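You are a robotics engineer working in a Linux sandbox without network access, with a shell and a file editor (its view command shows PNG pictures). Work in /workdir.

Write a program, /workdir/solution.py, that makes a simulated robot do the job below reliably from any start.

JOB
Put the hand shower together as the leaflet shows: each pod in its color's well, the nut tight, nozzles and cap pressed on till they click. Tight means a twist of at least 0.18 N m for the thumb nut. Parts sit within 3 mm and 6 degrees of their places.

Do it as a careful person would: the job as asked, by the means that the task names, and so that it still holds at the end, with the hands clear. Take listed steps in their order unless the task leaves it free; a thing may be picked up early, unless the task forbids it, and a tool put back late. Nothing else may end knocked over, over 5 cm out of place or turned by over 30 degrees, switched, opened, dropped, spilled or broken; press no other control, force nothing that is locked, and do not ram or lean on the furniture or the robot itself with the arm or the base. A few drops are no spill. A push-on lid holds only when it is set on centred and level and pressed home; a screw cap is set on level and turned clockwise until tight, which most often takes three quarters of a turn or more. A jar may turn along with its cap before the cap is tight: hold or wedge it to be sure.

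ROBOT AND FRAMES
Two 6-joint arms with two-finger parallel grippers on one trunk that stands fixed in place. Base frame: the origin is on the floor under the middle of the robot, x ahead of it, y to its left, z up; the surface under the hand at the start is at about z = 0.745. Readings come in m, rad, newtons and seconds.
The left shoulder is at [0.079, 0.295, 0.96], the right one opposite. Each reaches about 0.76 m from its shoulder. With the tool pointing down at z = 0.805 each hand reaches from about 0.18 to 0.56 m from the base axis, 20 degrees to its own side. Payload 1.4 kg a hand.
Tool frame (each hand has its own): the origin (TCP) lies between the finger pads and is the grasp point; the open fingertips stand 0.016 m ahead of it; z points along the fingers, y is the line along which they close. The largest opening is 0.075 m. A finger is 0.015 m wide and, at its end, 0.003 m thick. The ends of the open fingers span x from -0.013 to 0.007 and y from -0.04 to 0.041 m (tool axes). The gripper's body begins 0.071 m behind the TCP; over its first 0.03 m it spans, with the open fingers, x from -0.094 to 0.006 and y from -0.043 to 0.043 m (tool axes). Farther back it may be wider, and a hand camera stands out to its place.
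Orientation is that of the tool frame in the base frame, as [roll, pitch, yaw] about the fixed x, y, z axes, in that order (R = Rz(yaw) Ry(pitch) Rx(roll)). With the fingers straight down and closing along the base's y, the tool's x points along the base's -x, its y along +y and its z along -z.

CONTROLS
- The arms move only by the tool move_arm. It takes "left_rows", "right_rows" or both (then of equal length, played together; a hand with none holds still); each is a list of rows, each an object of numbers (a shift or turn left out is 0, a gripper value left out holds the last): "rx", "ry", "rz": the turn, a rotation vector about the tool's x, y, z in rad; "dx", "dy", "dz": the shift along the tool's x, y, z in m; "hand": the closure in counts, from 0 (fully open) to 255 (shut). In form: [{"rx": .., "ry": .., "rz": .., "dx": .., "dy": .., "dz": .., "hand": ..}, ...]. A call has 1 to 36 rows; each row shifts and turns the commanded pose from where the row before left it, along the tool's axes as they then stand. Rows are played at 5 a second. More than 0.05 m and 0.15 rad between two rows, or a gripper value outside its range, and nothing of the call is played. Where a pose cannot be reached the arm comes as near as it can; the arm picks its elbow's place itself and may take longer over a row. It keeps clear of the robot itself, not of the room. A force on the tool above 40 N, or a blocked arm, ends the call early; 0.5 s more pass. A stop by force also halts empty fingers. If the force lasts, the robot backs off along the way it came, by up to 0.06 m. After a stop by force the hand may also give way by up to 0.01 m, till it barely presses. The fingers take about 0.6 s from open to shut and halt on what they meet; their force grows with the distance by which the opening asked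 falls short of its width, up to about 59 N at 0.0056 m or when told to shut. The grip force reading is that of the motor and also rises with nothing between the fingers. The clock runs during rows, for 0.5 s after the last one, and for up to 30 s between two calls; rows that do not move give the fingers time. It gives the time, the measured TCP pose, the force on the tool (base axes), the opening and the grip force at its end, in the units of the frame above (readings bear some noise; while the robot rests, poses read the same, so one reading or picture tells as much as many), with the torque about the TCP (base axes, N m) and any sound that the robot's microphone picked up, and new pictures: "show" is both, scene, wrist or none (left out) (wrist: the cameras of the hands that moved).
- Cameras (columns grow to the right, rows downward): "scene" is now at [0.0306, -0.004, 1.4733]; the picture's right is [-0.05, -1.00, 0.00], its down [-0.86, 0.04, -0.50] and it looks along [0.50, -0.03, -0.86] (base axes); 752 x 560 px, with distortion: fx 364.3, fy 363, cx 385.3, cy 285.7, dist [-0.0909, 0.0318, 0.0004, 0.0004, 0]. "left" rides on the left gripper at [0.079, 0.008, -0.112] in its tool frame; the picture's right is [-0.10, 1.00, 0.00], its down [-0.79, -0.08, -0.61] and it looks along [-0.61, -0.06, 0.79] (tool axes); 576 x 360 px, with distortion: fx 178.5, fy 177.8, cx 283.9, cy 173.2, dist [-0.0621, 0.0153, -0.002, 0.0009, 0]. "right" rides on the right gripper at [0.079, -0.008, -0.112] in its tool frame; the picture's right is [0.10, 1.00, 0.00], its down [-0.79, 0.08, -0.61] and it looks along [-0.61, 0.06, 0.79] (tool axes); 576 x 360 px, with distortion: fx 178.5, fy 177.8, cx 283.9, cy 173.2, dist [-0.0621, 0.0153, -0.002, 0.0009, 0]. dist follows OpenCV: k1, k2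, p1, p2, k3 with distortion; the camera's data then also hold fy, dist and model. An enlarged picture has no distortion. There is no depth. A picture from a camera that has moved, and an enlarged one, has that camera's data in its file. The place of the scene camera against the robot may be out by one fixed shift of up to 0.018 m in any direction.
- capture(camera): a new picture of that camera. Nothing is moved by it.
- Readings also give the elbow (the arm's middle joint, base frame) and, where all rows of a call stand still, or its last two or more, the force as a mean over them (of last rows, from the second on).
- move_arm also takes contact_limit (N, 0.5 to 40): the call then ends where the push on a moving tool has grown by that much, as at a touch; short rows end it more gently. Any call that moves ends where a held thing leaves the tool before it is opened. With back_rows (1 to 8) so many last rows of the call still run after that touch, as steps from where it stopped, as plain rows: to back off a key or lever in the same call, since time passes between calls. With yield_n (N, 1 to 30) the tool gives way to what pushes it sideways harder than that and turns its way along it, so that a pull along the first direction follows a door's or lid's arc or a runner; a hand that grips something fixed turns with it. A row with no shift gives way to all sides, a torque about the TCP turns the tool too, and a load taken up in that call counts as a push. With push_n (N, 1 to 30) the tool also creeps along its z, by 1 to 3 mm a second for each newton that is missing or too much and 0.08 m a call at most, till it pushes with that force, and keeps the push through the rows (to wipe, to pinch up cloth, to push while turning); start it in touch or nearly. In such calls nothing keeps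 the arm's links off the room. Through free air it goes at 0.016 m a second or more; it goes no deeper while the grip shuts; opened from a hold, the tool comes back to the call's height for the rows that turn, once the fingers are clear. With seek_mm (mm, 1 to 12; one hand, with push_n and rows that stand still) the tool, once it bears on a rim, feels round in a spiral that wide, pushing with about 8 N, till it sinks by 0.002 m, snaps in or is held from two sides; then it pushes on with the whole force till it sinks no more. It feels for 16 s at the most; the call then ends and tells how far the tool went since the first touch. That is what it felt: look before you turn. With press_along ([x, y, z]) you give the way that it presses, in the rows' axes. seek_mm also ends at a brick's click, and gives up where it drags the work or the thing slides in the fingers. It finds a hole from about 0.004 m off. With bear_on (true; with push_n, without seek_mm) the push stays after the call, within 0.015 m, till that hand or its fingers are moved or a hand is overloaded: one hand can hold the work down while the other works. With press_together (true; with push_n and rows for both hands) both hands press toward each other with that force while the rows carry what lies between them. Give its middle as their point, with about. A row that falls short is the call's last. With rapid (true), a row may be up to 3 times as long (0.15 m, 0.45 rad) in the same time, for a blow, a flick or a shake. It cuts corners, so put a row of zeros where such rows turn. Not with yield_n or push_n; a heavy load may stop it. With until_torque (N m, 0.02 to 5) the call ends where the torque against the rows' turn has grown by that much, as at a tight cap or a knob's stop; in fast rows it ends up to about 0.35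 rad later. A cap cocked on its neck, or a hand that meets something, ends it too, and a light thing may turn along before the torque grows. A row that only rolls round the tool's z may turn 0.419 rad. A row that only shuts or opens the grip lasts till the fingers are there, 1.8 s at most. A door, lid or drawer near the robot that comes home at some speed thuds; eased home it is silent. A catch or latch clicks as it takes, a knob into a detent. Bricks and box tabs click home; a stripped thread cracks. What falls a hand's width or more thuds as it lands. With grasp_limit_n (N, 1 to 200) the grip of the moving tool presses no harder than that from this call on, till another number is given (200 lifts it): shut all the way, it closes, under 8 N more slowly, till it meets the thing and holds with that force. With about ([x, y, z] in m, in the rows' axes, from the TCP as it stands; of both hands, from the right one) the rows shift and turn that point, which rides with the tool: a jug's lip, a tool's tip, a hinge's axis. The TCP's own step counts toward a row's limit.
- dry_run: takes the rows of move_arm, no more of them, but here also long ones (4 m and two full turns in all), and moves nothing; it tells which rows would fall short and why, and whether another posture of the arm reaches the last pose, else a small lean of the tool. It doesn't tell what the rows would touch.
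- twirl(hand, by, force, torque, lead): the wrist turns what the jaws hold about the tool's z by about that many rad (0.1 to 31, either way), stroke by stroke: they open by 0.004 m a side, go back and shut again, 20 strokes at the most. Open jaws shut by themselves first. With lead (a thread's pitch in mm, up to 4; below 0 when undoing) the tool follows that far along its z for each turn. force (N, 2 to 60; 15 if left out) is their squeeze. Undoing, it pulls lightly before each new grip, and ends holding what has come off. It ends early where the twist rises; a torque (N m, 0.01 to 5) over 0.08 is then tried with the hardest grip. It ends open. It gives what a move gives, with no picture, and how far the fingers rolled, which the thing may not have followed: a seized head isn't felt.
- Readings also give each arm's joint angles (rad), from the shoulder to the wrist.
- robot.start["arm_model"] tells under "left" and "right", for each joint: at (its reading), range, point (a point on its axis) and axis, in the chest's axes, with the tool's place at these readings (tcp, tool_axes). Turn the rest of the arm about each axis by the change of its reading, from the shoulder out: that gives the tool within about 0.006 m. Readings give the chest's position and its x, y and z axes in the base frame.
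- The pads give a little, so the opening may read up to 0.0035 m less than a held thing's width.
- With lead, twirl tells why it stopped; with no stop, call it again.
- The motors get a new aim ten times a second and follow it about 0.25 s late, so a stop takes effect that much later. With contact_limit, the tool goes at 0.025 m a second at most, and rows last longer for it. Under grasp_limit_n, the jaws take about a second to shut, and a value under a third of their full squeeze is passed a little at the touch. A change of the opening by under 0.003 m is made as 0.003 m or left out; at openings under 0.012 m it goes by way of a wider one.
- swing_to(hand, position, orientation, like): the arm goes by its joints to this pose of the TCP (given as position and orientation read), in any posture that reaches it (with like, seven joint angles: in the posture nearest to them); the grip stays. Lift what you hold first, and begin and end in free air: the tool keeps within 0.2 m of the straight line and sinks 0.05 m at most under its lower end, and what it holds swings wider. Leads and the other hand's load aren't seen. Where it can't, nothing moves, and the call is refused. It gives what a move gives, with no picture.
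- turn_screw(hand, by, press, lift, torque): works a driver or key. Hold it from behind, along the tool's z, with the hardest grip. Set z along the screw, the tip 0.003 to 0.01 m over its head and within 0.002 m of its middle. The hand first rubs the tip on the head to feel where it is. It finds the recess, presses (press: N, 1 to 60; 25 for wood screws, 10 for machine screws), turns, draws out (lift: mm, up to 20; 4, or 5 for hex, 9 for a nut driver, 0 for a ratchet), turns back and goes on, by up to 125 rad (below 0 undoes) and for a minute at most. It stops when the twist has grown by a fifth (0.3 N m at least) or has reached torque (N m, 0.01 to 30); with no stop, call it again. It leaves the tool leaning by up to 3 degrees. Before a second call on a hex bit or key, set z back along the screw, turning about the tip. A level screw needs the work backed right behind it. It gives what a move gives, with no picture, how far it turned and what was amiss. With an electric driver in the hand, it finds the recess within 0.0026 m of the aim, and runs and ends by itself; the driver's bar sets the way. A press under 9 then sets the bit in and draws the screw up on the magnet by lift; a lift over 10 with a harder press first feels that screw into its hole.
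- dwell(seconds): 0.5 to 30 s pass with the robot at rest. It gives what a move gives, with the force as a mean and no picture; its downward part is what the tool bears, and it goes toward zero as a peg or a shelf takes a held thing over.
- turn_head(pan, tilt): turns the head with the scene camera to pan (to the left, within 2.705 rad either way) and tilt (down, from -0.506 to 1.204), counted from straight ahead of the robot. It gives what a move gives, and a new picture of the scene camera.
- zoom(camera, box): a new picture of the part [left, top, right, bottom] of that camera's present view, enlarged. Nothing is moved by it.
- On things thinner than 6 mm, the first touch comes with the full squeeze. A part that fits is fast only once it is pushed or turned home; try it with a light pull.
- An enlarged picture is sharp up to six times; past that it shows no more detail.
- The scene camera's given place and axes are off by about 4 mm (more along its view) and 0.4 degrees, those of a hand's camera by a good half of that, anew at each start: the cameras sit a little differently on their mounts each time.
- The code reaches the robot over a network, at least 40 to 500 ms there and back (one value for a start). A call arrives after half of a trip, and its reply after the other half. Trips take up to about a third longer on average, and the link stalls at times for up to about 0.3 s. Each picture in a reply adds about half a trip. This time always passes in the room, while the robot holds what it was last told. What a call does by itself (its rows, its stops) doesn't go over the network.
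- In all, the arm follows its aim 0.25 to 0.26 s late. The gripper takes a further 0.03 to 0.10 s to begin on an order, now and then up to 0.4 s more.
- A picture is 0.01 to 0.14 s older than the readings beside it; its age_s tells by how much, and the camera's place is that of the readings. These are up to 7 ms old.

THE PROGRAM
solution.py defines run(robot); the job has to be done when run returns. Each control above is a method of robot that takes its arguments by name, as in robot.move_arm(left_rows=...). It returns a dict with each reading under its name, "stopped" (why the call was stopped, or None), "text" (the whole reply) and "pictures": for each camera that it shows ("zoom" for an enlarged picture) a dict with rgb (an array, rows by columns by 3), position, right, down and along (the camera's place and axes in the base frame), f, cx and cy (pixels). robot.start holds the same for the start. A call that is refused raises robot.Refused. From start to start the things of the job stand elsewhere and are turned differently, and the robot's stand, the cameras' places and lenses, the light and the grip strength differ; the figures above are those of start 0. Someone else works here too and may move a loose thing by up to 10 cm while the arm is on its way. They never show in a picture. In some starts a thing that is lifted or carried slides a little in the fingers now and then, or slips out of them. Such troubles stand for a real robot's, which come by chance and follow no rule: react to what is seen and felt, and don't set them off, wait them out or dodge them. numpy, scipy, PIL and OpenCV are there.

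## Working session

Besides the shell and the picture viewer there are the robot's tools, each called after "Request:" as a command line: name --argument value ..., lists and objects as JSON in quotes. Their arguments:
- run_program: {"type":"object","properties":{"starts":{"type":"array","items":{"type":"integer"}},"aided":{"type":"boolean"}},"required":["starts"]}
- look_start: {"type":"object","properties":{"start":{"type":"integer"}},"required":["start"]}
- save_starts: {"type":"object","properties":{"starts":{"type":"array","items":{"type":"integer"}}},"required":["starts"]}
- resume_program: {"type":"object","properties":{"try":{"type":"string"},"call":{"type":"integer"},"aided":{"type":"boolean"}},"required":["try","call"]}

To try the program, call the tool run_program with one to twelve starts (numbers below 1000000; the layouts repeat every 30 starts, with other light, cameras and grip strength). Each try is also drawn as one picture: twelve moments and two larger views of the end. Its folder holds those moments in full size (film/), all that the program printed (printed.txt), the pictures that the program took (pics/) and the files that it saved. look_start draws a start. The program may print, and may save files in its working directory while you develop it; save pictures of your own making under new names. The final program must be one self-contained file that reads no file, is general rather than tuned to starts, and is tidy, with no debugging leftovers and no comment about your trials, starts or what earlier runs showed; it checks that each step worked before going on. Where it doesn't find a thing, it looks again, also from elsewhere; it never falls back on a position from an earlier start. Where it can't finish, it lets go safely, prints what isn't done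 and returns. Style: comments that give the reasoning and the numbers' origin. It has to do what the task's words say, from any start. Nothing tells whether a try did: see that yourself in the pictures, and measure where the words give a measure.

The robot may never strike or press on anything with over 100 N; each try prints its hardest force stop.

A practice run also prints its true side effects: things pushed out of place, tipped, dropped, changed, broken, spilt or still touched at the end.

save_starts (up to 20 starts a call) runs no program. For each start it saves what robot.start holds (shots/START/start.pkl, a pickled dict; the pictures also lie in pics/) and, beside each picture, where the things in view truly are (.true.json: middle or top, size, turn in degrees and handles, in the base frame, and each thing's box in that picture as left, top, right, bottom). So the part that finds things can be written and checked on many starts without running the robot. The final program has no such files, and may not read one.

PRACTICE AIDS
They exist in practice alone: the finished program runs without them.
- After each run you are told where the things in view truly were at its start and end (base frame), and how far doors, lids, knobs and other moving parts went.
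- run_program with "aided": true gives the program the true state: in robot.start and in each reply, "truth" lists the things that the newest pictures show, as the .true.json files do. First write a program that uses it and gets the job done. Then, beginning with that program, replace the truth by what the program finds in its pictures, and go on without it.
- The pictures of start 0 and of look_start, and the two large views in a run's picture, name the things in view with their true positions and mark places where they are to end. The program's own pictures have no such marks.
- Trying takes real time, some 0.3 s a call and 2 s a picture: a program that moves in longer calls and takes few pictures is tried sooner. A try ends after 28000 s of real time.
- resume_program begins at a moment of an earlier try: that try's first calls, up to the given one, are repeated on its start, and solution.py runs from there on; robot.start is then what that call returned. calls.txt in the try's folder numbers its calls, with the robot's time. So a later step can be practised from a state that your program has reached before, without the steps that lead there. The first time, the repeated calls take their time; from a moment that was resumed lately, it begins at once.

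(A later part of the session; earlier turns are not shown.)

```bash
cd /workdir && cat parts/10_base.py parts/40_arm.py parts/60_table.py
```

```text
"""Assemble the hand shower as its leaflet shows.

The head's camera finds the parts, and the body is set where the hands can work on it upright.
Then, in the leaflet's order, each part is gripped, lined up over its seat and lowered or pressed
home, and the nut is screwed tight. The arms are soft and their readings are some millimetres off,
so before every grip and every fit the hand's camera measures the parts, by fitting their edges to
an enlarged picture. After any trouble the hands are cleared, the table is looked over again and
the step is begun anew.

Lengths are in m and angles in rad unless a comment says otherwise; poses are 4 x 4 matrices.
"""
import contextlib
import itertools
from dataclasses import dataclass

import cv2
import numpy as np
from scipy.spatial import ConvexHull
from scipy.spatial.transform import Rotation

MM = 1e-3
DEG = np.pi / 180
UP = np.array([0.0, 0.0, 1.0])
TABLE = 0.745                         # height of the table top, from the task
DOWN = np.diag([-1.0, 1.0, -1.0])     # tool axes with the fingers straight down
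ROUND = np.arange(24) * 15 * DEG      # the yaws tried where a yaw is free or unknown


class Trouble(Exception):
    """A step did not work; it may be tried again after a fresh look."""


class Stopped(Trouble):
    """The robot ended a move early."""


class Tipped(Exception):
    """A part lies another way up than was thought, so the step has to be planned anew."""


class Hopeless(Exception):
    """The job cannot be finished."""


# ---------------------------------------------------------------- rigid motions

def turn(vector):
    return Rotation.from_rotvec(vector).as_matrix()


def turn_vector(matrix):
    return Rotation.from_matrix(matrix).as_rotvec()


def frame(place=(0, 0, 0), axes=np.eye(3)):
    pose = np.eye(4)
    pose[:3, :3], pose[:3, 3] = axes, place
    return pose


def inverse(pose):
    return frame(-pose[:3, :3].T @ pose[:3, 3], pose[:3, :3].T)


def apply(pose, points):
    """Points that are given in a pose's frame, in the frame of its parent."""
    return np.asarray(points) @ pose[:3, :3].T + pose[:3, 3]


def shifted(poses, shift):
    """One pose or several, shifted along their parent's axes."""
    poses = np.array(poses)
    poses[..., :3, 3] += shift
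    return poses


def nudged(pose, x):
    """A pose shifted by x[:3] and turned about its origin by x[3:], both in its parent's axes."""
    return frame(pose[:3, 3] + x[:3], turn(x[3:]) @ pose[:3, :3])


def standing(xy, yaw=0.0, height=0.0):
    """Pose of an upright thing whose foot is `height` above the table."""
    return frame((xy[0], xy[1], TABLE + height), turn(UP * yaw))


def ray(angle):
    """The unit vector in the plane at this angle from x."""
    return np.array([np.cos(angle), np.sin(angle)])


def bearing(vector):
    """A vector's angle from x, seen from above."""
    return float(np.arctan2(vector[1], vector[0]))


def wrap(angle, period=2 * np.pi):
    return (angle + period / 2) % period - period / 2


def lean(pose):
    """Angle between a pose's z axis and the vertical."""
    return float(np.arccos(np.clip(pose[2, 2], -1, 1)))


def norm(vector):
    return float(np.linalg.norm(vector))

# ---------------------------------------------------------------- the arms

class Chain:
    """Kinematics of one arm, for many poses at once."""
    JOINTS = [0, 1, 3, 4, 5, 6]   # the third of the seven readings is no joint

    def __init__(self, start, side):
        model = start['arm_model'][side]
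        chest = frame(start['chest position'], np.transpose(start['chest axes']))
        self.at, self.limits, point, axis = (np.array(model[key], float)[self.JOINTS]
                                             for key in ('at', 'range', 'point', 'axis'))
        # The elbow is straight at 0.24 rad; near there a millimetre swings the joints wildly.
        self.limits[2, 0] = 0.45
        self.point = apply(chest, point)
        self.axis = axis @ chest[:3, :3].T / np.linalg.norm(axis, axis=1, keepdims=True)
        axes = Rotation.from_matrix(np.transpose(model['tool_axes'])).as_matrix()
        self.tool = chest @ frame(model['tcp'], axes)
        self.hub = self.point[0, :2]

    def forward(self, q):
        """Tool poses (n x 4 x 4) and Jacobians (n x 6 x 6) for joint angles (n x 6)."""
        q = np.atleast_2d(q)
        steps = np.tile(np.eye(4), (len(q), 6, 1, 1))
        turns = turn(((q - self.at)[..., None] * self.axis).reshape(-1, 3)).reshape(-1, 6, 3, 3)
        steps[..., :3, :3] = turns
        steps[..., :3, 3] = self.point - np.einsum('njab,jb->nja', turns, self.point)
        for joint in range(1, 6):
            steps[:, joint] = steps[:, joint - 1] @ steps[:, joint]
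        axes = np.einsum('njab,jb->nja', steps[..., :3, :3], self.axis)
        points = np.einsum('njab,jb->nja', steps[..., :3, :3], self.point) + steps[..., :3, 3]
        poses = steps[:, 5] @ self.tool
        moves = np.cross(axes, poses[:, None, :3, 3] - points)
        return poses, np.concatenate([moves, axes], 2).transpose(0, 2, 1)

    def solve(self, poses):
        """Joint angles for poses, and the room (rad) to a limit; below 0, how far each falls short."""
        poses = np.reshape(poses, (-1, 4, 4))
        # Begin from the start's posture, elbow up and hand down, swung round toward the pose.
        q = np.tile(self.at, (len(poses), 1))
        out = poses[:, :2, 3] - self.hub
        swing = np.arctan2(out[:, 1], out[:, 0]) - bearing(self.point[3, :2] - self.hub)
        q[:, 0] += wrap(swing) * self.axis[0, 2]
        q[:, 5] = 0
        for steps_left in range(25, -1, -1):
            now, jacobians = self.forward(q)
            miss = np.c_[poses[:, :3, 3] - now[:, :3, 3],
                         turn_vector(poses[:, :3, :3] @ now[:, :3, :3].transpose(0, 2, 1))]
            if np.abs(miss).max() < 1e-6 or not steps_left:
                break
            across = jacobians.transpose(0, 2, 1)
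            step = np.linalg.solve(across @ jacobians + 1e-5 * np.eye(6), across @ miss[..., None])
            step = step[..., 0] / np.maximum(1, np.abs(step).max(1) / 0.5)
            q = np.clip(q + step, *self.limits.T)
        room = np.minimum(q - self.limits[:, 0], self.limits[:, 1] - q).min(1)
        short = np.abs(miss).max(1)
        return q, np.where(short < 1e-4, room, -short)


class Arm:
    """Moves one arm exactly, in spite of its soft joints and their friction.

    A joint rests until its aim is more than its `play` ahead of it, and then trails by that much.
    So every path is sent with each joint's play added in the direction in which it has to turn.
    """
    # Aim minus reading (rad), measured while a joint turns forward and backward.
    PLAY = np.array([(5, 22, 8, 13, 11, 12), (-3, -28, -16, -10, -11, -11)]) * 1e-3
    STIFFNESS = np.array([80, 80, 80, 10, 10, 10.0])     # N m / rad; measured by pressing
    SLUGGISH = np.array([0, 0, 0, 0.45, 0.45, 0.45])     # rows by which the soft joints trail the rest

    def __init__(self, robot, side):
        self.robot, self.side = robot, side
        self.chain = Chain(robot.start, side)
        self.clicked = False
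        self.read(robot.start)
        self.aim = self.q.copy()

    def listen(self, reply):
        """Note a click, which may be heard in any reply."""
        self.clicked |= any(word in str(reply.get('heard')) for word in ('snap', 'click'))
        return reply

    def read(self, reply):
        self.reply = self.listen(reply)
        self.width = reply[self.side + '_width']
        self.force = np.array(reply[self.side + '_force'])
        self.twist = reply[self.side + '_wrist_torque'][2]
        self.pose = frame(reply[self.side + '_position'],
                          Rotation.from_euler('xyz', reply[self.side + '_orientation']).as_matrix())
        # The pose reads finer than the joint angles do, so it corrects them.
        q = np.array(reply[self.side + '_joint angles'])[Chain.JOINTS]
        (model,), (self.jacobian,) = self.chain.forward(q)
        miss = np.r_[self.pose[:3, 3] - model[:3, 3],
                     turn_vector(self.pose[:3, :3] @ model[:3, :3].T) / 2]
        self.q = q + np.linalg.lstsq(self.jacobian, miss, rcond=1e-3)[0]

    def rates(self, point):
        """How a point that rides with the tool (tool frame) moves with each joint."""
        lever = self.pose[:3, :3] @ point
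        return self.jacobian[:3] + np.cross(self.jacobian[3:].T, lever).T

    def send(self, aims, rest=0, hand=None, **options):
        """Play joint aims as rows, one each, and then `rest` rows that stand still."""
        # The robot keeps its aims 0.02 rad or so inside the joints' ranges.
        aims = np.clip(aims, *self.chain.limits.T + ((0.03,), (-0.03,)))
        poses = self.chain.forward(np.vstack([self.aim, aims]))[0]
        rows = []
        for before, after in zip(poses, poses[1:]):
            step = inverse(before) @ after
            shift, spin = step[:3, 3], turn_vector(step[:3, :3])
            # A row may be 0.05 m and 0.15 rad long.
            pieces = int(max(norm(shift) / 0.049, norm(spin) / 0.148)) + 1
            for piece in range(pieces):
                along = turn(-spin * piece / pieces) @ shift / pieces
                rows.append(dict(zip(('dx', 'dy', 'dz', 'rx', 'ry', 'rz'),
                                     map(float, (*along, *spin / pieces)))))
        rows += [{} for _ in range(rest)]
        if hand is not None:
            rows[0]['hand'] = hand
        self.aim = aims[-1]
        for first in range(0, len(rows), 36):
            self.read(self.robot.move_arm(**{self.side + '_rows': rows[first:first + 36]}, **options))
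            stopped = self.reply['stopped']
            if 'out of reach' in self.reply['text']:
                stopped = stopped or f'the {self.side} arm fell short'
            if stopped:
                self.anchor()
                raise Stopped(stopped)

    def anchor(self):
        """A stop of either arm changes the robot's aims; a swing on the spot makes one known again."""
        self.aim = self.q
        with contextlib.suppress(self.robot.Refused):
            self.read(self.robot.swing_to(
                hand=self.side, position=self.pose[:3, 3].tolist(),
                orientation=Rotation.from_matrix(self.pose[:3, :3]).as_euler('xyz').tolist(),
                like=self.reply[self.side + '_joint angles']))

    def leads(self, path):
        """The aims that make the joints follow a path."""
        aims, at, lead = [], self.q, np.clip(self.aim - self.q, *self.PLAY[::-1])
        for q in path:
            turning = np.abs(q - at) > 1e-3
            lead = np.where(turning, np.where(q > at, *self.PLAY), lead)
            at = np.where(turning, q, at)
            aims.append(at + lead)
        speed = np.gradient([self.q, *path, path[-1]], axis=0)[1:-1]
        speed[-1] = 0
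        return aims + speed * self.SLUGGISH

    def follow(self, path, settle=True, push=0.0, **options):
        """Follow a path of joint angles, pushing down with `push` (N) if something bears the hand.

        Settling aims at the middle of each joint's play in the end, so that none creeps on.
        """
        aims = self.leads(path) - push * self.chain.forward(path)[1][:, 2] / self.STIFFNESS
        tail = [aims[-1], aims[-1], path[-1] + self.PLAY.mean(0)] if settle else []
        self.send([*aims, *tail], **options)

    def between(self, start, end, pace=1.0):
        """A path straight through the joints' space that starts and ends softly.

        At pace 1 its fastest row is as long as a row may be.
        """
        first, last = self.chain.forward([start, end])[0]
        length = max(norm(last[:3, 3] - first[:3, 3]) / 0.045,
                     norm(turn_vector(last[:3, :3] @ first[:3, :3].T)) / 0.14)
        count = int(np.pi / 2 * length / pace) + 1
        share = (1 - np.cos(np.arange(1, count + 1) * np.pi / count)) / 2
        return start + share[:, None] * (end - start)

    def reach(self, poses):
        """Joint angles for poses; a shortfall within the arm's own inexactness is let pass."""
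        q, room = self.chain.solve(poses)
        if room.min() < -4 * MM:
            raise Trouble(f'the {self.side} arm cannot reach that far')
        return q

    def straight(self, goals, step):
        """A path along straight lines from pose to pose, in rows of about `step`."""
        poses = []
        for start, end in zip([self.pose, *goals], goals):
            shift = end[:3, 3] - start[:3, 3]
            spin = turn_vector(end[:3, :3] @ start[:3, :3].T)
            count = int(max(norm(shift) / step, norm(spin) / 0.1)) + 1
            poses += [nudged(start, np.r_[shift, spin] * row / count) for row in range(1, count + 1)]
        return self.reach(poses)

    def relax(self):
        """Aim at where the joints are, so that the hand pushes on nothing."""
        self.send([self.q + self.PLAY.mean(0)])


# ---------------------------------------------------------------- what stands on the table

class Table:
    """The parts, the things that are none of our business, and the free room between them."""

    def __init__(self):
        self.body = None
        self.loose = []
        self.others = np.zeros((0, 5))
        self.bare = None         # map of where the head sees bare table
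        self.inland = None       # map of the distance to the table's edge
        self.vacant = []         # places at which a hand's camera has missed a part

    def tubes(self, without=()):
        """Everything in the way as upright tubes: x, y, inner and outer radius, top (m)."""
        return np.vstack([self.others] + [part.tubes() for part in (self.body, *self.loose)
                                          if part and part not in without])

    def clearance(self, poses, skin, without=()):
        """For each tool pose, the least distance between the skin's points and anything standing."""
        tubes = self.tubes(without)
        gaps = []
        for pose in np.reshape(poses, (-1, 4, 4)):
            points = apply(pose, skin)[:, None]
            beyond = np.maximum(points.min(0)[:, :2] - tubes[:, :2], tubes[:, :2] - points.max(0)[:, :2])
            near = tubes[beyond.max(1) < tubes[:, 3] + 0.04]
            radius = np.linalg.norm(points[..., :2] - near[:, :2], axis=2)
            aside = np.maximum(radius - near[:, 3], near[:, 2] - radius)
            gaps.append(np.maximum(aside, points[..., 2] - near[:, 4]).min(initial=0.04))
        return np.array(gaps)

    def margin(self, points):
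        """How far points (x, y) are from the table's edge."""
        cells = ((Overview.FAR_LEFT - points) / MM).astype(int)
        return self.inland[tuple(cells.clip(0, np.array(self.inland.shape) - 1).T)]
```

```bash
cd /workdir && cat parts/70_plan.py; sed -n 135,325p parts/20_shapes.py
```

```text
# ---------------------------------------------------------------- choosing how to grip and go

def around(part_pose, kind, margin):
    """Points round a part, for framing it in a picture."""
    reach = kind.radius * MM + margin
    return apply(part_pose, [(*reach * ray(angle), z) for angle in np.arange(8) * np.pi / 4
                             for z in (0, kind.height * MM)])


class Planner:
    """Chooses hands, grips, paths and places by reach and clearance."""
    # A leaning hand reaches farther; beyond 53 degrees its camera would meet the table.
    TILTS = np.array([0, 8, 16, 24, 32, 40, 46, 50, 53]) * DEG
    STEEPEST = 17 * DEG      # a part held more aslant than this is not fitted but gripped anew
    SWING = 82               # degrees by which a hand can tip a part before it nears the table itself
    GAPE = 7 * MM            # between each pad and a part as the fingers go down round it
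    RELEASE = 3.5 * MM       # and as they leave it
    OVER = 16 * MM           # height at which a hand or a held part arrives over its target

    def __init__(self, table, hands):
        self.table, self.hands = table, hands
        self.tried = []          # poses in which a hand has gone for a part

    def cost(self, hand, poses, high, skin, without, spare=1.0):
        """Cost of working at tool poses that are approached from `high`; inf where it cannot be.

        `spare` scales the margins. A cost of 1 is a gap 4 mm short of a comfortable one, or a
        lean of 8 degrees; a rolled wrist and joints near their limits count less.
        """
        cost = np.full(len(poses), np.inf)
        over_table = (poses[:, 2, :3] @ skin[skin[:, 2] < 0].T).min(1) + poses[:, 2, 3] - TABLE
        # The robot's own body keeps the wrist, 0.2 m up the tool, beyond x = 0.21 m.
        free = (over_table > (4 + 4 * spare) * MM) & (high[:, 0, 3] - 0.2 * high[:, 0, 2] > 0.21)
        if not free.any():
            return cost
        out = poses[:, :3, 3] - (*hand.hub, 0)
        out *= (1, 1, 0) / np.linalg.norm(out[:, :2], axis=1, keepdims=True)
        # The pose has to stay in reach when the camera has corrected it by a centimetre.
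        q, room = hand.chain.solve(hand.asked(shifted([poses, high], spare * 12 * MM * out)))
        room = room.reshape(2, -1).min(0)
        for i in np.flatnonzero(free & (room > spare * 0.08)):
            gap = self.table.clearance([poses[i], (poses[i] + high[i]) / 2], skin, without).min()
            if gap > spare * 1.5 * MM:
                cost[i] = (0.3 * abs(q[i, 5]) + 2 * max(0, 0.3 - room[i])
                           + 0.25 * max(0, 10 - gap / MM, 14 - over_table[i] / MM))
        return cost

    def grasp(self, part, yaw, tilt, side):
        """The tool's pose round a part; the fingers lean by `tilt` toward `yaw` from the part's."""
        kind = part.kind
        if part.leans:
            level = shifted(self.grasp(Part(kind, (0, 0), part.yaw), yaw, tilt, side), -UP * TABLE)
            return frame(part.pose[:3, 3], turn(part.tilt * DEG * np.r_[ray(part.yaw + np.pi / 2), 0])) @ level
        axes = turn(UP * (part.yaw + yaw)) @ turn((0, -tilt, 0)) @ DOWN
        # A leaning finger's far edge stands nearly upright, so its tip has to pass the part's axis.
        tip = np.r_[part.xy + 5 * MM * np.sin(tilt) * ray(part.yaw + yaw), TABLE + kind.tip * MM]
        if part.tilt:
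            tip = apply(part.pose, kind.waist) + axes @ (Hand.TIP - Hand.PADS[:3, 3])
        # Leaning dips the corner of the fingertips, which lies 5.5 mm off their middle.
        tip[2] = max(tip[2], TABLE + (2.5 + 5.5 * max(0, np.sin(tilt))) * MM)
        return frame(tip + axes @ ((0, side * kind.offset * MM, 0) - Hand.TIP), axes)

    def approach(self, kind):
        """How far the fingers come down from where they first see a part."""
        return (max(kind.height, 26) - kind.tip) * MM + self.OVER

    def grasps(self, hand, part, spare=1.0):
        """Ways for a hand to take a part, cheapest first: (cost, yaw, tilt, side)."""
        kind = part.kind
        yaws, tilts = bearing(part.xy - hand.hub) - part.yaw + np.arange(-105, 106, 15) * DEG, self.TILTS
        if kind is SHOWER:
            # With the pads along the handle its weight cannot swivel the post between them.
            yaws = np.array([-90, 90]) * DEG
        if part.tilt and not part.leans:
            # The hand stands a part up by swinging from one lean to the opposite one.
            yaws, tilts = (0, np.pi) if part.tilt < 160 else yaws, np.r_[tilts, -24 * DEG, -36 * DEG]
        ways = list(itertools.product(yaws, tilts, (1, -1) if kind.offset else (1,)))
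        poses = np.array([self.grasp(part, *way) for way in ways])
        skin = Fingers(kind.width * MM + 2 * self.GAPE).skin(hand.mount)
        costs = self.cost(hand, poses, backed(poses, self.approach(kind)), skin, (part,), spare)
        sight_line = np.linspace(hand.mount[:3, 3], Hand.PADS[:3, 3], 12)
        for i in np.flatnonzero(np.isfinite(costs)):
            hidden = self.table.clearance(poses[i], sight_line, (part,))[0] < 0
            # If the part is still there, then that way of gripping it has failed.
            failed = sum(norm(pose[:3, 3] - poses[i, :3, 3]) < 0.02 and norm(pose - poses[i]) < 0.5
                         for pose in self.tried)
            costs[i] += abs(ways[i][1]) / DEG / 8 + 3 * hidden + failed
        return [(costs[i], *ways[i]) for i in np.argsort(costs) if np.isfinite(costs[i])]

    def setting(self, hand, part, grip, target, spare=1.0):
        """The cheapest way to set a held part on a target: cost and the part's yaw."""
        yaws = target.yaws
        poses = np.array([target.tool(part, grip, yaw, target.height) for yaw in yaws])
        skin = np.vstack([Fingers(part.kind.width * MM + 2 * gap).skin(hand.mount)
                          for gap in (0, self.RELEASE)])
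        high = shifted(poses, UP * (target.over - target.height))
        costs = self.cost(hand, poses, high, skin, (part,), spare)
        return costs.min(), yaws[costs.argmin()]

    def transfer(self, part, target, steepest=np.pi, spare=1.0):
        """The cheapest (hand, way of gripping) that takes a part to a target, or None."""
        options = [(cost, hand, way) for hand in self.hands
                   for cost, *way in self.grasps(hand, part, spare) if way[1] <= steepest]
        best, choice = np.inf, None
        for cost, hand, way in sorted(options, key=lambda option: option[0]):
            if cost < best:
                grip = inverse(self.grasp(part, *way)) @ part.pose
                cost += self.setting(hand, part, grip, target)[0]
                if cost < best:
                    best, choice = cost, (hand, way)
        return choice

    def handy(self, kind, spot, tilt):
        """The yaws in which to lay a part down so that a hand can tip it further up from there."""
        def tips(yaw):
            target = Target(spot, ROUND, max(0, tilt - self.SWING))
            return bool(self.transfer(Part(kind, spot, yaw, tilt), target))

        if tilt % 180:
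            return ROUND[[tips(yaw) for yaw in ROUND]]
        return ROUND if not tilt or tips(0) else []

    def hook(self, part, yaw, tilt, roll, short):
        """The pose in which the shut fingers, leaning toward `yaw`, reach over a part's top edge.

        Their sloping side then pushes that edge down and back, along a line that meets the table
        under the part, so that it slides and does not tip. Where the arm is too `short` for that,
        the fingertips press on the part's near side and take it along by friction.
        """
        *_, inner, outer, _, top = max(part.shape.tubes, key=lambda tube: (tube[5], tube[3]))
        beyond, touch = -inner if inner > 10 else outer, (1, -3.5 * np.sign(roll), 7.5)
        if part.tilt % 180:
            beyond, top = part.kind.radius - 2, np.ptp(apply(part.pose, part.shape.skin())[:, 2]) / MM - 2
        if short:
            radius, top = part.shape.rim()
            beyond, touch = min(0, 10 - radius), (5.5, -2.5 * np.sign(roll), 15.5)
        axes = turn(UP * yaw) @ turn((0, -tilt, 0)) @ DOWN @ turn(UP * roll)
        return frame(np.r_[part.xy, TABLE] + (np.r_[beyond * ray(yaw), top] - axes @ touch) * MM, axes)

    def dragging(self, hand, part, length):
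        """The cheapest way to drag a part inward: the arguments for `hook`, or None."""
        out = bearing(part.xy - hand.hub)
        tubes = self.table.tubes(without=(part,))

        def crowding(yaw):
            """A way costs more the less it leads straight in, and far more within 20 mm of a thing."""
            path = part.xy - np.outer((0.3, 0.65, 1), length * ray(yaw))
            gaps = np.linalg.norm(path[:, None] - tubes[:, :2], axis=2) - tubes[:, 3]
            return abs(yaw - out) + 100 * max(0, (part.kind.radius + 20) * MM - gaps.min())

        # Rolled a quarter turn, the hand can lean far without its camera meeting the table.
        ways = list(itertools.product(out + np.arange(-80, 81, 10) * DEG,
                                      np.array([0, 20, 40, 52, 60, 66]) * DEG,
                                      (-90 * DEG, 90 * DEG), (False, True)))
        poses = np.array([self.hook(part, *way) for way in ways])
        ends = shifted(poses, [(*-length * ray(way[0]), 0) for way in ways])
        costs = self.cost(hand, poses, ends, Fingers(0).skin(hand.mount), (part,), spare=0.3)
        costs += [crowding(yaw) + 2 * abs(tilt - 60 * DEG) + 5 * short for yaw, tilt, _, short in ways]
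        return ways[costs.argmin()] if np.isfinite(costs.min()) else None

    def route(self, hand, goal):
        """A path to a true pose: the lowest one that passes well over everything."""
        skin = hand.skin(max(hand.width, 30 * MM))
        without = (hand.held,)
        ends = np.array([hand.true, goal])
        wanted = min(20 * MM, self.table.clearance(ends, skin, without).min() - 2 * MM)
        last = hand.reach(hand.asked(goal))[0]
        best, path = -np.inf, None
        for rise in (0, 0.025, 0.05, 0.08, 0.12, 0.17):
            stops = [hand.q]
            for end in ends:
                lift = ends[:, 2, 3].min() + rise - end[2, 3]
                if lift > 0:
                    q, room = hand.chain.solve(hand.asked(hand.raised(end, lift)))
                    stops += list(q[room > 0])
            legs = list(zip(stops, stops[1:] + [last]))
            fine = np.vstack([hand.between(*leg, pace=0.3) for leg in legs])
            poses = [hand.truly(pose, hand.error) for pose in hand.chain.forward(fine)[0]]
            lowest = min(apply(pose, skin)[:, 2].min() for pose in poses) - TABLE
            gap = min(lowest + 10 * MM, self.table.clearance(poses, skin, without).min())
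            if gap > best:
                best, path = gap, np.vstack([hand.between(*leg) for leg in legs])
            if gap >= wanted:
                break
        return path


@dataclass
class Target:
    """Where and how a part is to be set."""
    xy: np.ndarray
    yaws: np.ndarray         # that it may have there
    tilt: int = 0
    height: float = 0.0      # above the table
    over: float = 50 * MM    # height at which it arrives

    def tool(self, part, grip, yaw, height):
        """The pose of a tool that holds a part here; a lying one is rolled so that the hand is on top."""
        roll = -bearing(grip[2, :2]) if self.tilt % 180 else 0
        return (standing(self.xy, yaw, height) @ part.kind.resting(self.tilt * DEG)
                @ frame(axes=turn(UP * roll)) @ inverse(grip))
               circles=[(0, 0, 11, 15.6), (0, 0, 11, 5.7), (0, 0, 10, 16.6), (0, 0, 8, 5.7),
                        (0, 0, 7, 0)],
               rods=wall(11, 5.7, 15.6) + wall(8, 0.9, 5.7))
CAP = Shape(tubes=[(0, 0, 0, 12.5, 0, 11.5), (0, 0, 0, 7, 0, 14.5)],
            circles=[(0, 0, 12.5, 11.5), (0, 0, 12.5, 0), (0, 0, 9.6, 0)], rods=wall(12.5, 0, 11.5))


@dataclass(frozen=True)
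class Kind:
    """What is known of a sort of part; lengths in mm."""
    name: str
    shape: Shape
    colour: tuple        # of its top, as red, green and blue over those of the table beside it
    radius: float        # of its footprint
    height: float
    width: float         # between the pads
    tip: float           # height of the fingertips above its foot when it is gripped
    seat: float = 0.0    # height of its foot above the table once it is fitted
    entries: tuple = ()  # heights above the seat at which it passes into something narrow
    offset: float = 0.0  # from its axis to where it is gripped
    symmetry: int = 0    # in how many yaws it looks the same; 0 if it is round
    clicks: bool = False
    rests: tuple = ()    # angles (degrees) from upright at which it can come to rest after a fall
    pattern: tuple = ()  # the end that is not plain, and the radii between which it is not

    @property
    def waist(self):
        """The point on its axis by which it is gripped when it has fallen over."""
        return UP * max(self.shape.tubes[0, 4:].mean(), 8) * MM

    def resting(self, tilt):
        """Its pose when it has tipped toward x by `tilt`, with its waist over the origin."""
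        axes = turn((0, tilt, 0))
        lowest = (self.shape.tubes[:, 4:] * np.cos(tilt) - self.shape.tubes[:, 3:4] * np.sin(tilt)).min()
        return frame((-axes[0] @ self.waist, 0, -lowest * MM), axes)

    def may_look(self, seen, slack=0.0):
        """Whether it may have this colour, given over that of the table."""
        if self.colour is CHROME:
            return True
        due = np.array(self.colour)
        vivid = norm(due / due.mean() - 1)
        # Glare pales a colour by up to a half. Brightness varies more; it only tells black from
        # white, and on a table that is bright itself, white is hardly brighter.
        shade = 0.8 - seen.mean() if due.mean() < 1 else seen.mean() - 0.97
        return (norm(seen / seen.mean() - due / due.mean()) < 0.15 + 0.5 * vivid + slack / 3
                and (vivid > 0.1 or shade > -slack))


# Colours as the head's camera sees them; the seats follow from stacking the parts' sizes.
WHITE, BLACK, CHROME = (1.45,) * 3, (0.42,) * 3, ()     # chrome mirrors whatever is about
ORANGE, BLUE, YELLOW = (1.4, 0.87, 0.5), (0.38, 0.58, 1.05), (1.45, 1.3, 0.57)
RED, TEAL = (0.9, 0.33, 0.3), (0.41, 1.02, 1.0)

SHOWER = Kind('body', BODY, CHROME, 55, ROD_TOP, 8, 30, symmetry=1)
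PODS = [Kind(name, POD, colour, 14, 26, 28, 13, FLOOR, (WELL_TOP - FLOOR,), rests=(90, 180),
             pattern=('top', 6.5, 10))
        for name, colour in (('white pod', WHITE), ('black pod', BLACK), ('orange pod', ORANGE))]
SPACER = Kind('spacer ring', RING, BLUE, 55, 19, 9.5, 8, RIM - 5, (5,), offset=50.25)
PLATE = Kind('spreader plate', SPREADER, YELLOW, 44.5, 17, 19.2, 7, 32, (POST_TOP - 32,))
WHEEL = Kind('rotor', ROTOR, RED, 23.6, 13, 47.2, 4.5, 35, (14,))
FRONT = Kind('face plate', FACE, CHROME, 55, 29.5, 26, 21.5, 36, (26, 14), symmetry=4)
THUMB = Kind('thumb nut', NUT, BLACK, 13.6, 18, 26.6, 3.5, 65.7, (10.3,), rests=(90, 131, 180))
SPRAY = Kind('nozzle', NOZZLE, TEAL, 11, 17, 22, 9, 48, (6,), clicks=True, rests=(61, 92, 180),
             pattern=('top', 0, 4.6))
COVER = Kind('cap', CAP, WHITE, 12.5, 15, 25, 4, 77.5, (6,), clicks=True, rests=(100, 180),
             pattern=('foot', 6.5, 10))
ORDER = [*PODS, SPACER, PLATE, WHEEL, FRONT, THUMB, *[SPRAY] * 4, COVER]     # as on the leaflet


class Part:
    """A loose part, or the body with all that is fitted to it: where and how it rests."""

    def __init__(self, kind, xy, yaw=0.0, tilt=0, shape=None):
        self.kind, self.xy, self.yaw = kind, np.array(xy, float), yaw
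        self.tilt = tilt         # degrees from upright, toward its yaw
        self.shape = shape or kind.shape
        self.doubt = 5 * MM      # of its place
        self.perch = None        # its pose over that place, if it has fallen into or onto the body

    @classmethod
    def astray(cls, kind, pose):
        """A part that does not rest on the table alone, and so may have any pose."""
        part = cls(kind, apply(pose, kind.waist)[:2], bearing(pose[:2, 2]), lean(pose) / DEG)
        part.perch = inverse(standing(part.xy, part.yaw)) @ pose
        return part

    @property
    def leans(self):
        """Whether it is astray, but upright enough to be gripped as a standing part is."""
        return self.perch is not None and self.tilt < 45

    def corrected(self, x):
        """Its pose if it is off by x[:2] and turned by x[2]."""
        rest = self.kind.resting(self.tilt * DEG) if self.perch is None else self.perch
        return standing(self.xy + x[:2], self.yaw + x[2]) @ rest

    @property
    def pose(self):
        return self.corrected(np.zeros(3))

    def stances(self):
        """The part in all the ways in which it may have come to rest here."""
        return [Part(self.kind, self.xy, yaw, tilt) for tilt in (0, *self.kind.rests)
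                for yaw in (ROUND if tilt % 180 else (0,))]

    def tubes(self):
        """Its solids as upright tubes: x, y, inner and outer radius, top (m, base frame)."""
        tubes = self.shape.tubes * MM
        tops = apply(standing(self.xy, self.yaw), tubes[:, [0, 1, 5]])
        return np.c_[tops[:, :2], tubes[:, 2:4], tops[:, 2]]


@dataclass(eq=False)
class Seat:
    """A part's place in the body: x, y and the height of its foot (mm), and its yaw there."""
    kind: Kind
    xy: np.ndarray
    height: float
    twist: float = 0.0

    def pose(self, body, height=None):
        """The part's pose there, or at another height (m) above the table."""
        height = self.height * MM if height is None else height
        return body.pose @ frame((*self.xy * MM, height), turn(UP * self.twist))


def assembled(seats):
    """The shape of the body with the parts in these seats."""
    return sum((seat.kind.shape.moved(*seat.xy, seat.height, seat.twist) for seat in seats), BODY)


class Fingers:
    """The two fingers at a given opening, in the tool frame (mm).

    Each is a triangular plate, 3 mm thick at its tip. The outline was triangulated from the
    hand camera at several openings. Rows: z, x of the edge toward the camera, x of the far
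    edge, thickness.
    """
    SECTIONS = np.array([(15.5, 6.5, 5, 2.5), (12, 6.8, -2.5, 3), (-14, 8.3, -28, 7),
                         (-45, 10, -58, 17), (-66, 11, -94, 25)])

    def __init__(self, opening):
        self.half = opening / MM / 2

    def corners(self, side, sections=SECTIONS):
        return np.array([(x, side * (self.half + y), z) for z, near, far, thick in sections
                         for x in (near, far) for y in (0, thick)]) * MM

    def pieces(self):
        """Corner points of convex pieces; the last is the gripper's body (from the task)."""
        body = np.array(list(itertools.product((-94, 10), (-62, 62), (-66, -100)))) * MM
        return [self.corners(side, self.SECTIONS[rows]) for side in (1, -1)
                for rows in (slice(0, 3), slice(2, 5))] + [body]

    def hides(self, eye, points):
        hidden = np.zeros(len(points), bool)
        for piece in self.pieces():
            planes = ConvexHull(piece).equations
            outside = points @ planes[:, :3].T + planes[:, 3]
            rate = (eye - points) @ planes[:, :3].T
            crossing = -outside / np.where(np.abs(rate) < 1e-9, 1e-9, rate)
            enter = np.where(rate < 0, crossing, 0).max(1).clip(0)
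            hidden |= enter < np.where(rate >= 0, crossing, 1).min(1).clip(max=1)
        return hidden

    def outline(self):
        """The edges by which the open fingers stand out against the table."""
        lines = []
        for side in (1, -1):
            outer = [(near, side * (self.half + thick), z) for z, near, _, thick in self.SECTIONS]
            inner = [(far, side * self.half, z) for z, _, far, _ in self.SECTIONS]
            end = (outer[0][0], side * (self.half + 0.4), outer[0][2])
            lines += [(outer[0], outer[2]), (outer[2], outer[3]), (outer[0], end), (end, inner[1]),
                      (inner[1], inner[2])]
        return Shape(lines=lines)

    def skin(self, camera):
        """Points over the hand, the wrist and the camera's housing, for clearances."""
        z = np.r_[15.5, 12:-19:-3, -26:-67:-8]
        near, far, thick = (np.interp(-z, -self.SECTIONS[:, 0], self.SECTIONS[:, i])
                            for i in (1, 2, 3))
        points = [np.c_[near + share * (far - near), side * (self.half + out * thick), z]
                  for side in (1, -1) for share in (0, 0.33, 0.67, 1) for out in (0, 1)]
        points.append(list(itertools.product(np.linspace(-94, 6, 6), np.linspace(-43, 43, 5), (-68, -100))))
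        # The arm's model puts the wrist's joints on a line 44 mm beside the TCP, up to 240 mm back.
        points.append([(*(-44, 0) + radius * ray(angle), z) for angle in ROUND[::2]
                       for z, radius in ((-130, 35), (-165, 50), (-200, 50), (-240, 40))])
        housing = np.array(list(itertools.product((-13, 0, 13), (-13, 0, 13), (-26, 0)))) * MM
        return np.vstack([np.vstack(points) * MM, apply(camera, housing)])
```

```bash
cd /workdir && tail -8 parts/80_job.py; sed -n 1,140p parts/90_steps.py
```

```text
            if hand.held:
                yaws = np.array([part.yaw]) if part.kind is SHOWER else ROUND
                spots = [part.xy] * (part.perch is None) + [target.xy for target in self.free_spots(part, [hand])]
                for tilt, spot in itertools.product((0, *part.kind.rests), spots):
                    target = Target(spot, yaws, tilt)
                    if np.isfinite(self.planner.setting(hand, part, hand.grip, target, 0.1)[0]):
                        return self.put(hand, target)
                raise Trouble(f'there is no place for the {part.kind.name}')


# ---------------------------------------------------------------- the leaflet's steps

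class Job(Handler):
    """The leaflet's steps, each checked before the next one begins."""
    SWEEP = 105 * DEG    # the wrist rolls this far either way; its limit is 118 degrees
    THREAD = 6.1         # mm that the nut is screwed down, at 1 mm a turn
    TIGHT = 0.29         # N m: the 0.18 asked for, and three times the reading's noise on top

    def __init__(self, robot):
        super().__init__(robot)
        self.turned = 0.0        # by how much (rad) the nut has been turned
        self.twists = [0.0]      # with which it has resisted, step by step
        self.tight = False

    def work(self):
        self.persist(self.survey)
        self.persist(self.register)
        self.persist(self.place_body)
        while self.todo:
            self.persist(self.assemble)
            if self.seats[-1].kind is THUMB:
                self.persist(self.tighten)
        self.park()

    def persist(self, step):
        """Do a step; after trouble clear the hands, look again and try anew."""
        lost = False
        for _ in range(16):
            try:
                if lost:
                    self.withdraw()
                    self.survey()
                    lost = False
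                return step()
            except Tipped as news:
                print(f'Seen: {news}.')
            except (Trouble, self.robot.Refused) as trouble:
                lost = True
                print(f'Trouble: {trouble}.')
                for hand in self.out:
                    hand.mistrust(5 * MM, 3 * MM, 1 * DEG)
        raise Hopeless

    def register(self):
        """Find the scene camera's error on the body, which cannot be mistaken for a neighbour."""
        body, seen_at = self.table.body, self.table.body.xy
        for hand in self.hands:
            hand.forget()
        ways = [(cost, hand, way) for hand in self.hands for cost, *way in self.planner.grasps(hand, body)]
        if not ways:
            raise Trouble('the body is out of reach')
        _, first, way = min(ways, key=lambda option: option[0])
        self.approach(first, body, self.planner.grasp(body, *way))
        # If someone has moved the body meanwhile, that shift would pass for the camera's error.
        self.survey()
        if norm(self.table.body.xy - seen_at) > 4 * MM:
            raise Trouble('the body has been moved')
        for hand in set(self.hands) - {first}:
            hand.error[:2], hand.doubt[:2, :2] = first.error[:2], np.eye(2) * (7 * MM) ** 2

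    # -- step 1: the body goes where upright hands can work on it

    def work_places(self):
        """Places for the body, best first, each with the parts that are in the way there."""
        table, body = self.table, self.table.body
        loose = np.array([(*part.xy, part.kind.radius * MM) for part in table.loose])
        found = []
        for x, y, twist in np.mgrid[0.28:0.52:0.01, -0.15:0.151:0.015, -24:25:8].reshape(3, -1).T:
            there = Part(SHOWER, (x, y), body.yaw + twist * DEG)
            # An upright hand reaches 0.48 m from its arm's hub.
            near, far = sorted(norm(there.xy - hand.hub) for hand in self.hands)
            # The head and the 0.2 m long handle, as circles.
            spine = there.xy + np.outer(np.arange(0, 0.21, 0.02), ray(there.yaw))
            radius = np.where(np.arange(len(spine)) == 0, 62 * MM, 13 * MM)
            if near > 0.445 or (table.margin(spine) < radius).any():
                continue
            other_gaps, gaps = ((np.linalg.norm(spine[:, None] - things[:, :2], axis=2)
                                 - radius[:, None] - things[:, 2]).min(0)
                                for things in (table.others[:, [0, 1, 3]], loose))
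            if other_gaps.min(initial=1) < 0.035:
                continue
            # A cost of about 1 is one more trip: to clear a part away, or to hand one on because
            # the farther hand does not reach the body.
            cost = (40 * max(0, near - 0.42) + 25 * max(0, far - 0.44) + 40 * max(0, far - 0.48)
                    + np.where(gaps < 0.016, 1.2, 20 * np.maximum(0, 0.03 - gaps)).sum()
                    + abs(twist) / 100 + 0.5 * norm(there.xy - body.xy))
            found.append((cost, there, [part for part, gap in zip(table.loose, gaps) if gap < 0.016]))
        return [place[1:] for place in sorted(found, key=lambda place: place[0])]

    def place_body(self):
        """Clear the best place to which a hand can lift the body, and set it there."""
        body = self.table.body
        for there, in_the_way in self.work_places()[:40]:
            target = Target(there.xy, np.array([there.yaw]), over=55 * MM)
            if norm(there.xy - body.xy) < 15 * MM and not in_the_way:
                return
            for part in in_the_way:
                self.ferry(part, self.hands, [there.tubes()])
            if self.shift(body, [target]):
                return
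        raise Trouble('there is no place for the body')

    # -- steps 2 to 9: a part goes into its seat

    def free_seats(self, kind):
        """The seats that a part of this kind may go into."""
        places = [np.zeros(2)]
        if kind in PODS:
            places = [WELLS[self.well_colours.index(kind)]]
        if kind is SPRAY:
            twist = next(seat.twist for seat in self.seats if seat.kind is FRONT)
            places = [hole for hole in HOLES @ turn(UP * twist)[:2, :2].T
                      if all(norm(hole - seat.xy) > 10 for seat in self.seats if seat.kind is SPRAY)]
        return [Seat(kind, place, kind.seat) for place in places]

    def target(self, seat):
        """A seat as a target for the planner; the part arrives well above all that is fitted."""
        body = self.table.body
        yaws = body.yaw + np.arange(4) * np.pi / 2 if seat.kind is FRONT else ROUND
        top = body.shape.tubes[:, 5].max() * MM
        return Target(seat.pose(body)[:2, 3], yaws, height=seat.height * MM, over=top + 14 * MM)

    def fetch(self, kind):
        """Take a part in such a way that it can be fitted; gives the hand and the seat."""
        parts = sorted((part for part in self.table.loose if part.kind is kind),
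                       key=lambda part: norm(part.xy - self.table.body.xy)) or [self.scout(kind)]
        seats = self.free_seats(kind)
        fitter = min(self.hands,
                     key=lambda hand: min(norm(self.target(seat).xy - hand.hub) for seat in seats))
        for _ in range(3):
            for seat in seats:
                choice = self.planner.transfer(parts[0], self.target(seat), self.planner.STEEPEST)
                if choice and not parts[0].tilt:
                    self.take(choice[0], parts[0], choice[1])
                    return choice[0], seat
            self.ferry(parts[0], [fitter])
        raise Trouble(f'no hand can take the {kind.name} to the body')
```

```bash
cd /workdir && cat dev/drops.py; cat dev/r2.py; cat dev/r1.py; ls runs/044_start9 runs/044_start0; cat runs/044_start9/log.txt | grep -v '^  ' | tail -60 | cut -c1-220
```

```text
# practice only: lets go of parts over the body, to try the recovery
traced(Job,'retrieve scout')
_seek=seek
def seek(kind,body,views):
    _state['quiet']=1
    memo={}
    pickle.dump(dict(kind=_KINDS.index(kind),body=_enc(body,memo),truth=_state['truth'],views=[({k:v for k,v in vars(p).items() if k not in('im','rec')},b) for p,b in views]),open('seek_%d.pkl'%_state['calls'],'wb'))
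    checkpoint(_state['job'],'seek')
    try: pose=_seek(kind,body,views)
    finally: _state['quiet']=0
    say('TRUTH',[(t['name'],t.get('centre')) for t in _state['truth'] or [] if kind.name.split()[0] in t['name'] or 'body' in t['name']])
    return pose
W,K_,O_=PODS
PLANS={ # order, then drops: (index in order) -> offset mm, share of the height
 0:([W,K_,O_],{0:(0,.6),1:(8,1),2:(12,1)}),
 1:([W,K_,O_],{0:(14,1),1:(4,.7),2:(3,1)}),
 2:([W,K_,O_],{1:(20,1),2:(6,.5)}),
 3:([SPACER,PLATE,WHEEL],{0:(2,.7),1:(1,1),2:(3,1)}),
 4:([SPACER,PLATE,WHEEL],{0:(12,1),1:(14,1),2:(22,1)}),
 5:([SPACER,FRONT,THUMB],{1:(0,1),2:(0,1)}),
 6:([SPACER,FRONT,THUMB],{1:(12,1),2:(12,1)}),
 7:([SPACER,FRONT,SPRAY,SPRAY],{2:(0,.6),3:(8,.6)}),
 8:([SPACER,FRONT,SPRAY,SPRAY],{2:(3,1),3:(14,.5)}),
 9:([SPACER,FRONT,SPRAY,SPRAY],{2:(20,.3),3:(5,.8)}),
 10:([SPACER,WHEEL,FRONT],{0:(30,1),1:(0,1),2:(30,1)}),
 11:([W,K_,O_,SPACER],{0:(6,1),2:(10,.8),3:(5,1)}),
}
class Done(Exception): pass
def inject(f):
    def g(self,hand,seat):
        i=len(self.seats)
        if i in _drops:
            off,share=_drops.pop(i);rng=np.random.default_rng(i+_state['plan']*7)
            low=(seat.height+seat.kind.entries[0]+8)*MM;h=low+share*(self.target(seat).over-low)
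            a=rng.uniform(0,6.28) if not seat.kind.clicks or not seat.xy.any() else bearing(seat.xy)+self.table.body.yaw+rng.choice([-1.9,1.9])
            pose=shifted(seat.pose(self.table.body,h),np.r_[off*MM*ray(a),0])
            hand.move(shifted(pose,UP*8*MM)@inverse(hand.grip),pose@inverse(hand.grip))
            hand.open(hand.width+0.02);hand.held=None
            raise Stopped('practice drop of the %s, %d mm off'%(seat.kind.name,off))
        return f(self,hand,seat)
    return g
Job.slides_home=inject(Job.slides_home);Job.clicks_home=inject(Job.clicks_home)
_drops={}
def work(self):
    here=np.r_[self.robot.start['left_position'],self.robot.start['right_position']]
    _state['job']=self;_state['plan']=plan=int(np.argmin(np.linalg.norm(np.array(PICK)-here,axis=1)))
    order,drops=PLANS[plan];_drops.update(drops);say('PLAN',plan)
    rest=list(ORDER)
    for k in order: rest.remove(k)
    self.todo=order+rest
    self.persist(self.survey);self.persist(self.register);self.persist(self.place_body)
    try:
        while len(self.seats)<len(order): self.persist(self.assemble)
    except Done: print('practice time is over')
    self.park()
Job.work=work
_survey=Job.survey
def survey(self):
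    if _state['clock']>LIMIT: raise Done
    _survey(self)
Job.survey=survey
LIMIT=640
PICK=[[0.3043, 0.3908, 0.9716, 0.2987, -0.2563, 0.9991], [0.3307, 0.2185, 0.9743, 0.2643, -0.0699, 0.9758], [0.2834, 0.1786, 1.0024, 0.2657, -0.0499, 0.9754], [0.3166, 0.0992, 0.9751, 0.295, -0.1549, 0.9952], [0.2799, 0.4309, 0.9701, 0.3388, -0.2013, 0.9741], [0.3049, 0.1355, 0.9743, 0.3179, -0.1, 0.9749], [0.2827, 0.1774, 1.0183, 0.2926, -0.4103, 0.9692], [0.3, 0.146, 0.9742, 0.3183, -0.0943, 0.9747], [0.3385, 0.2048, 0.9742, 0.2665, -0.0514, 0.9745], [0.3117, 0.125, 0.9751, 0.2964, -0.1495, 1.0093], [0.3143, 0.1108, 0.9772, 0.2918, -0.1604, 0.9753], [0.2732, 0.447, 0.9736, 0.2505, -0.4771, 0.973]]
exec(open('/workdir/dev/r1.py').read().split("if __name__")[0])
run='043_start219'
import time
for a,b in ((87,92),(94,102),(104,112),(232,237),(239,247),(249,257),(278,283),(285,293),(295,303),(388,393),(503,508)):
    t=time.time();v=Overview([load(run,n) for n in range(a,b+1)])
    F=v.find(ORDER,BODY,[])
    print(a,len(F),'%.0fs'%(time.time()-t),[(p.kind.name,(p.xy*1e3).round(),p.tilt,round(v.rate(p,1.5*MM),2)) for p in F if p.kind in PODS or p.kind in (COVER,THUMB)],flush=True)
    cv2.imwrite(f'/workdir/v/ov{a}.png',v.rgb[...,::-1].astype(np.uint8))
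import glob,json,sys
exec(''.join(open(f).read() for f in sorted(glob.glob('/workdir/parts/*.py'))))
np.set_printoptions(precision=2,suppress=True,linewidth=200)
def load(run,n):
    f=glob.glob(f'/workdir/runs/{run}/pics/{n:03d}_*.png')[0];d=json.load(open(f[:-4]+'.json'));d['rgb']=cv2.imread(f)[...,::-1].copy();return d
if __name__=='__main__':
    run='043_start219';print({k:v for k,v in load(run,232).items() if k!='rgb'})
runs/044_start0:
calls.txt
ck_124.pkl
ck_142.pkl
ck_160.pkl
ck_189.pkl
ck_213.pkl
ck_23.pkl
ck_43.pkl
ck_9.pkl
film
film.png
fit
log.txt
pics
printed.txt
seek_124.pkl
seek_142.pkl
seek_160.pkl
seek_189.pkl
seek_213.pkl
solution.py

runs/044_start9:
calls.txt
ck_115.pkl
ck_158.pkl
ck_197.pkl
ck_215.pkl
ck_23.pkl
ck_233.pkl
ck_251.pkl
ck_62.pkl
ck_9.pkl
film
film.png
fit
log.txt
pics
printed.txt
seek_115.pkl
seek_158.pkl
seek_197.pkl
seek_215.pkl
seek_233.pkl
seek_251.pkl
solution.py
215   527    measure body q0.65 dx [-1.8 -2.6 -0.0  1.0  1.4  1.5 -0.2  0.0 -0.0] at [365.8 -18.2] 271.2 err [ 2.2  0.7 -4.0  0.8 -1.8  2.3]
215   527    CHECKPOINT seek
215   527    seek 0.3100127279271241 [387.4 -18.6 784.6] 61.05376009015092
215   527    TRUTH [('hand shower body', [0.368, -0.093, 0.783]), ('white filter pod', [0.441, -0.109, 0.759])]
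215   527    PRINT Seen: the white pod has fallen on the body.
215   527    ferry white pod@[387.4 -18.6]/61 (left,right)
215   527     drag white pod@[387.4 -18.6]/61
215   527     !! drag Trouble('there is no way to move the white pod')
215   527    !! ferry Trouble('there is no way to move the white pod')
215   527   !! retrieve Trouble('there is no way to move the white pod')
215   527  !! assemble Trouble('there is no way to move the white pod')
215   527  PRINT Trouble: there is no way to move the white pod.
215   527  withdraw
217   550  survey
226   561   find  14 spreader plate@[356.7 360.2] spacer ring@[393.8 128.1] rotor@[245.4 174.0] face plate@[ 512.5 -362.7] body@[366.6 -16.2] black pod@[495.7 190.3] orange pod@[305.6 -84.4] cap@[571.0  -3.8] thumb nut@[
226   561  assemble
226   561   retrieve white pod
228   582    travel right to [366.6 -16.2 130.0] tcp[366.6 -13.0 130.6] F[0.6 0.4 0.1] Mz -0.02 w 74.5
230   583    measure body q0.66 dx [ 1.1  0.7 -0.5 -1.5 -0.9 -1.3  0.1 -0.1  0.2] at [367.7 -15.6] 271.2 err [ 0.7 -0.2 -5.2  0.9 -1.9  2.5]
231   592    travel right to [367.7 -15.6 130.0] tcp[367.8 -16.4 130.4] F[ 0.8  0.1 -0.4] Mz 0.01 w 74.5
233   593    measure body q0.66 dx [-1.9 -2.5  0.2  1.1  1.3  1.3 -0.2  0.1 -0.0] at [365.9 -18.0] 271.3 err [ 1.8  1.1 -3.9  0.7 -1.9  2.5]
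233   593    CHECKPOINT seek
233   593    seek 0.3249271229866207 [334.2 -23.0 770.8] 145.37539685044473
233   593    TRUTH [('hand shower body', [0.368, -0.093, 0.783]), ('white filter pod', [0.441, -0.109, 0.759])]
233   593    PRINT Seen: the white pod has fallen on the body.
233   593    ferry white pod@[334.2 -23.0]/145 (left,right)
233   593     drag white pod@[334.2 -23.0]/145
233   593     !! drag Trouble('there is no way to move the white pod')
233   593    !! ferry Trouble('there is no way to move the white pod')
233   593   !! retrieve Trouble('there is no way to move the white pod')
233   593  !! assemble Trouble('there is no way to move the white pod')
233   593  PRINT Trouble: there is no way to move the white pod.
233   593  withdraw
235   626  survey
244   636   find  14 spreader plate@[356.7 360.2] spacer ring@[393.8 128.1] rotor@[245.4 174.0] face plate@[ 512.5 -362.7] body@[366.6 -16.2] black pod@[495.6 190.3] orange pod@[305.6 -84.4] cap@[571.0  -3.8] thumb nut@[
244   636  assemble
244   636   retrieve white pod
246   655    travel right to [366.6 -16.2 130.0] tcp[366.0 -14.4 130.6] F[ 0.3  0.1 -0.3] Mz -0.03 w 74.5
248   656    measure body q0.66 dx [ 0.9  1.0 -0.4 -1.3 -1.4 -1.4  0.1 -0.2  0.1] at [367.6 -15.2] 271.2 err [ 0.5 -0.2 -5.4  0.8 -2.1  2.6]
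249   665    travel right to [367.6 -15.2 130.0] tcp[367.6 -17.1 130.3] F[ 0.6 -0.5 -0.6] Mz 0.00 w 74.5
251   666    measure body q0.67 dx [-2.0 -2.8  0.2  1.1  1.5  1.6 -0.2  0.1 -0.1] at [365.6 -18.0] 271.5 err [ 1.6  1.3 -3.8  0.6 -2.0  2.5]
251   666    CHECKPOINT seek
251   666    seek 0.27726022347193835 [351.8   3.3 749.4] 27.847487986408268
251   666    TRUTH [('hand shower body', [0.368, -0.093, 0.783]), ('white filter pod', [0.441, -0.109, 0.759])]
251   666   ferry white pod@[ 440.2 -108.0]/90 (right)
251   666    take left white pod@[ 440.2 -108.0]/90 (3.142,0.8029,1)
251   666     approach left white pod@[ 440.2 -108.0]/90 [ 441.6 -101.6   21.7]
255   699      travel left to [448.3 -72.4  50.7] tcp[450.7 -72.2  53.7] F[ 1.9 -2.0  0.1] Mz 0.01 w 50.8
257   700       busyness 26.0 0.83
257   700      recognise False 90 77
257   700      measure white pod q0.77 dx [-0.2  0.2  0.5  0.6 -0.7  8.1  1.1  1.7  0.0] at [ 440.2 -108.0] 77.1 err [-0.2  1.8 -4.8 -1.5 -0.0  0.2]
257   700     !! approach Trouble('the white pod is not where it was')
257   700    !! take Trouble('the white pod is not where it was')
257   700   !! ferry Trouble('the white pod is not where it was')
257   700  !! assemble Trouble('the white pod is not where it was')
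257   700  PRINT Trouble: the white pod is not where it was.
257   700  withdraw
260   706   move to [449.4 -71.0 120.5] tcp[449.4 -70.2 120.0] F[-1.6  1.2 -0.8] Mz 0.02 w 50.8
260   706  PRINT practice time is over
261   714  PRINT The hand shower is assembled.
```

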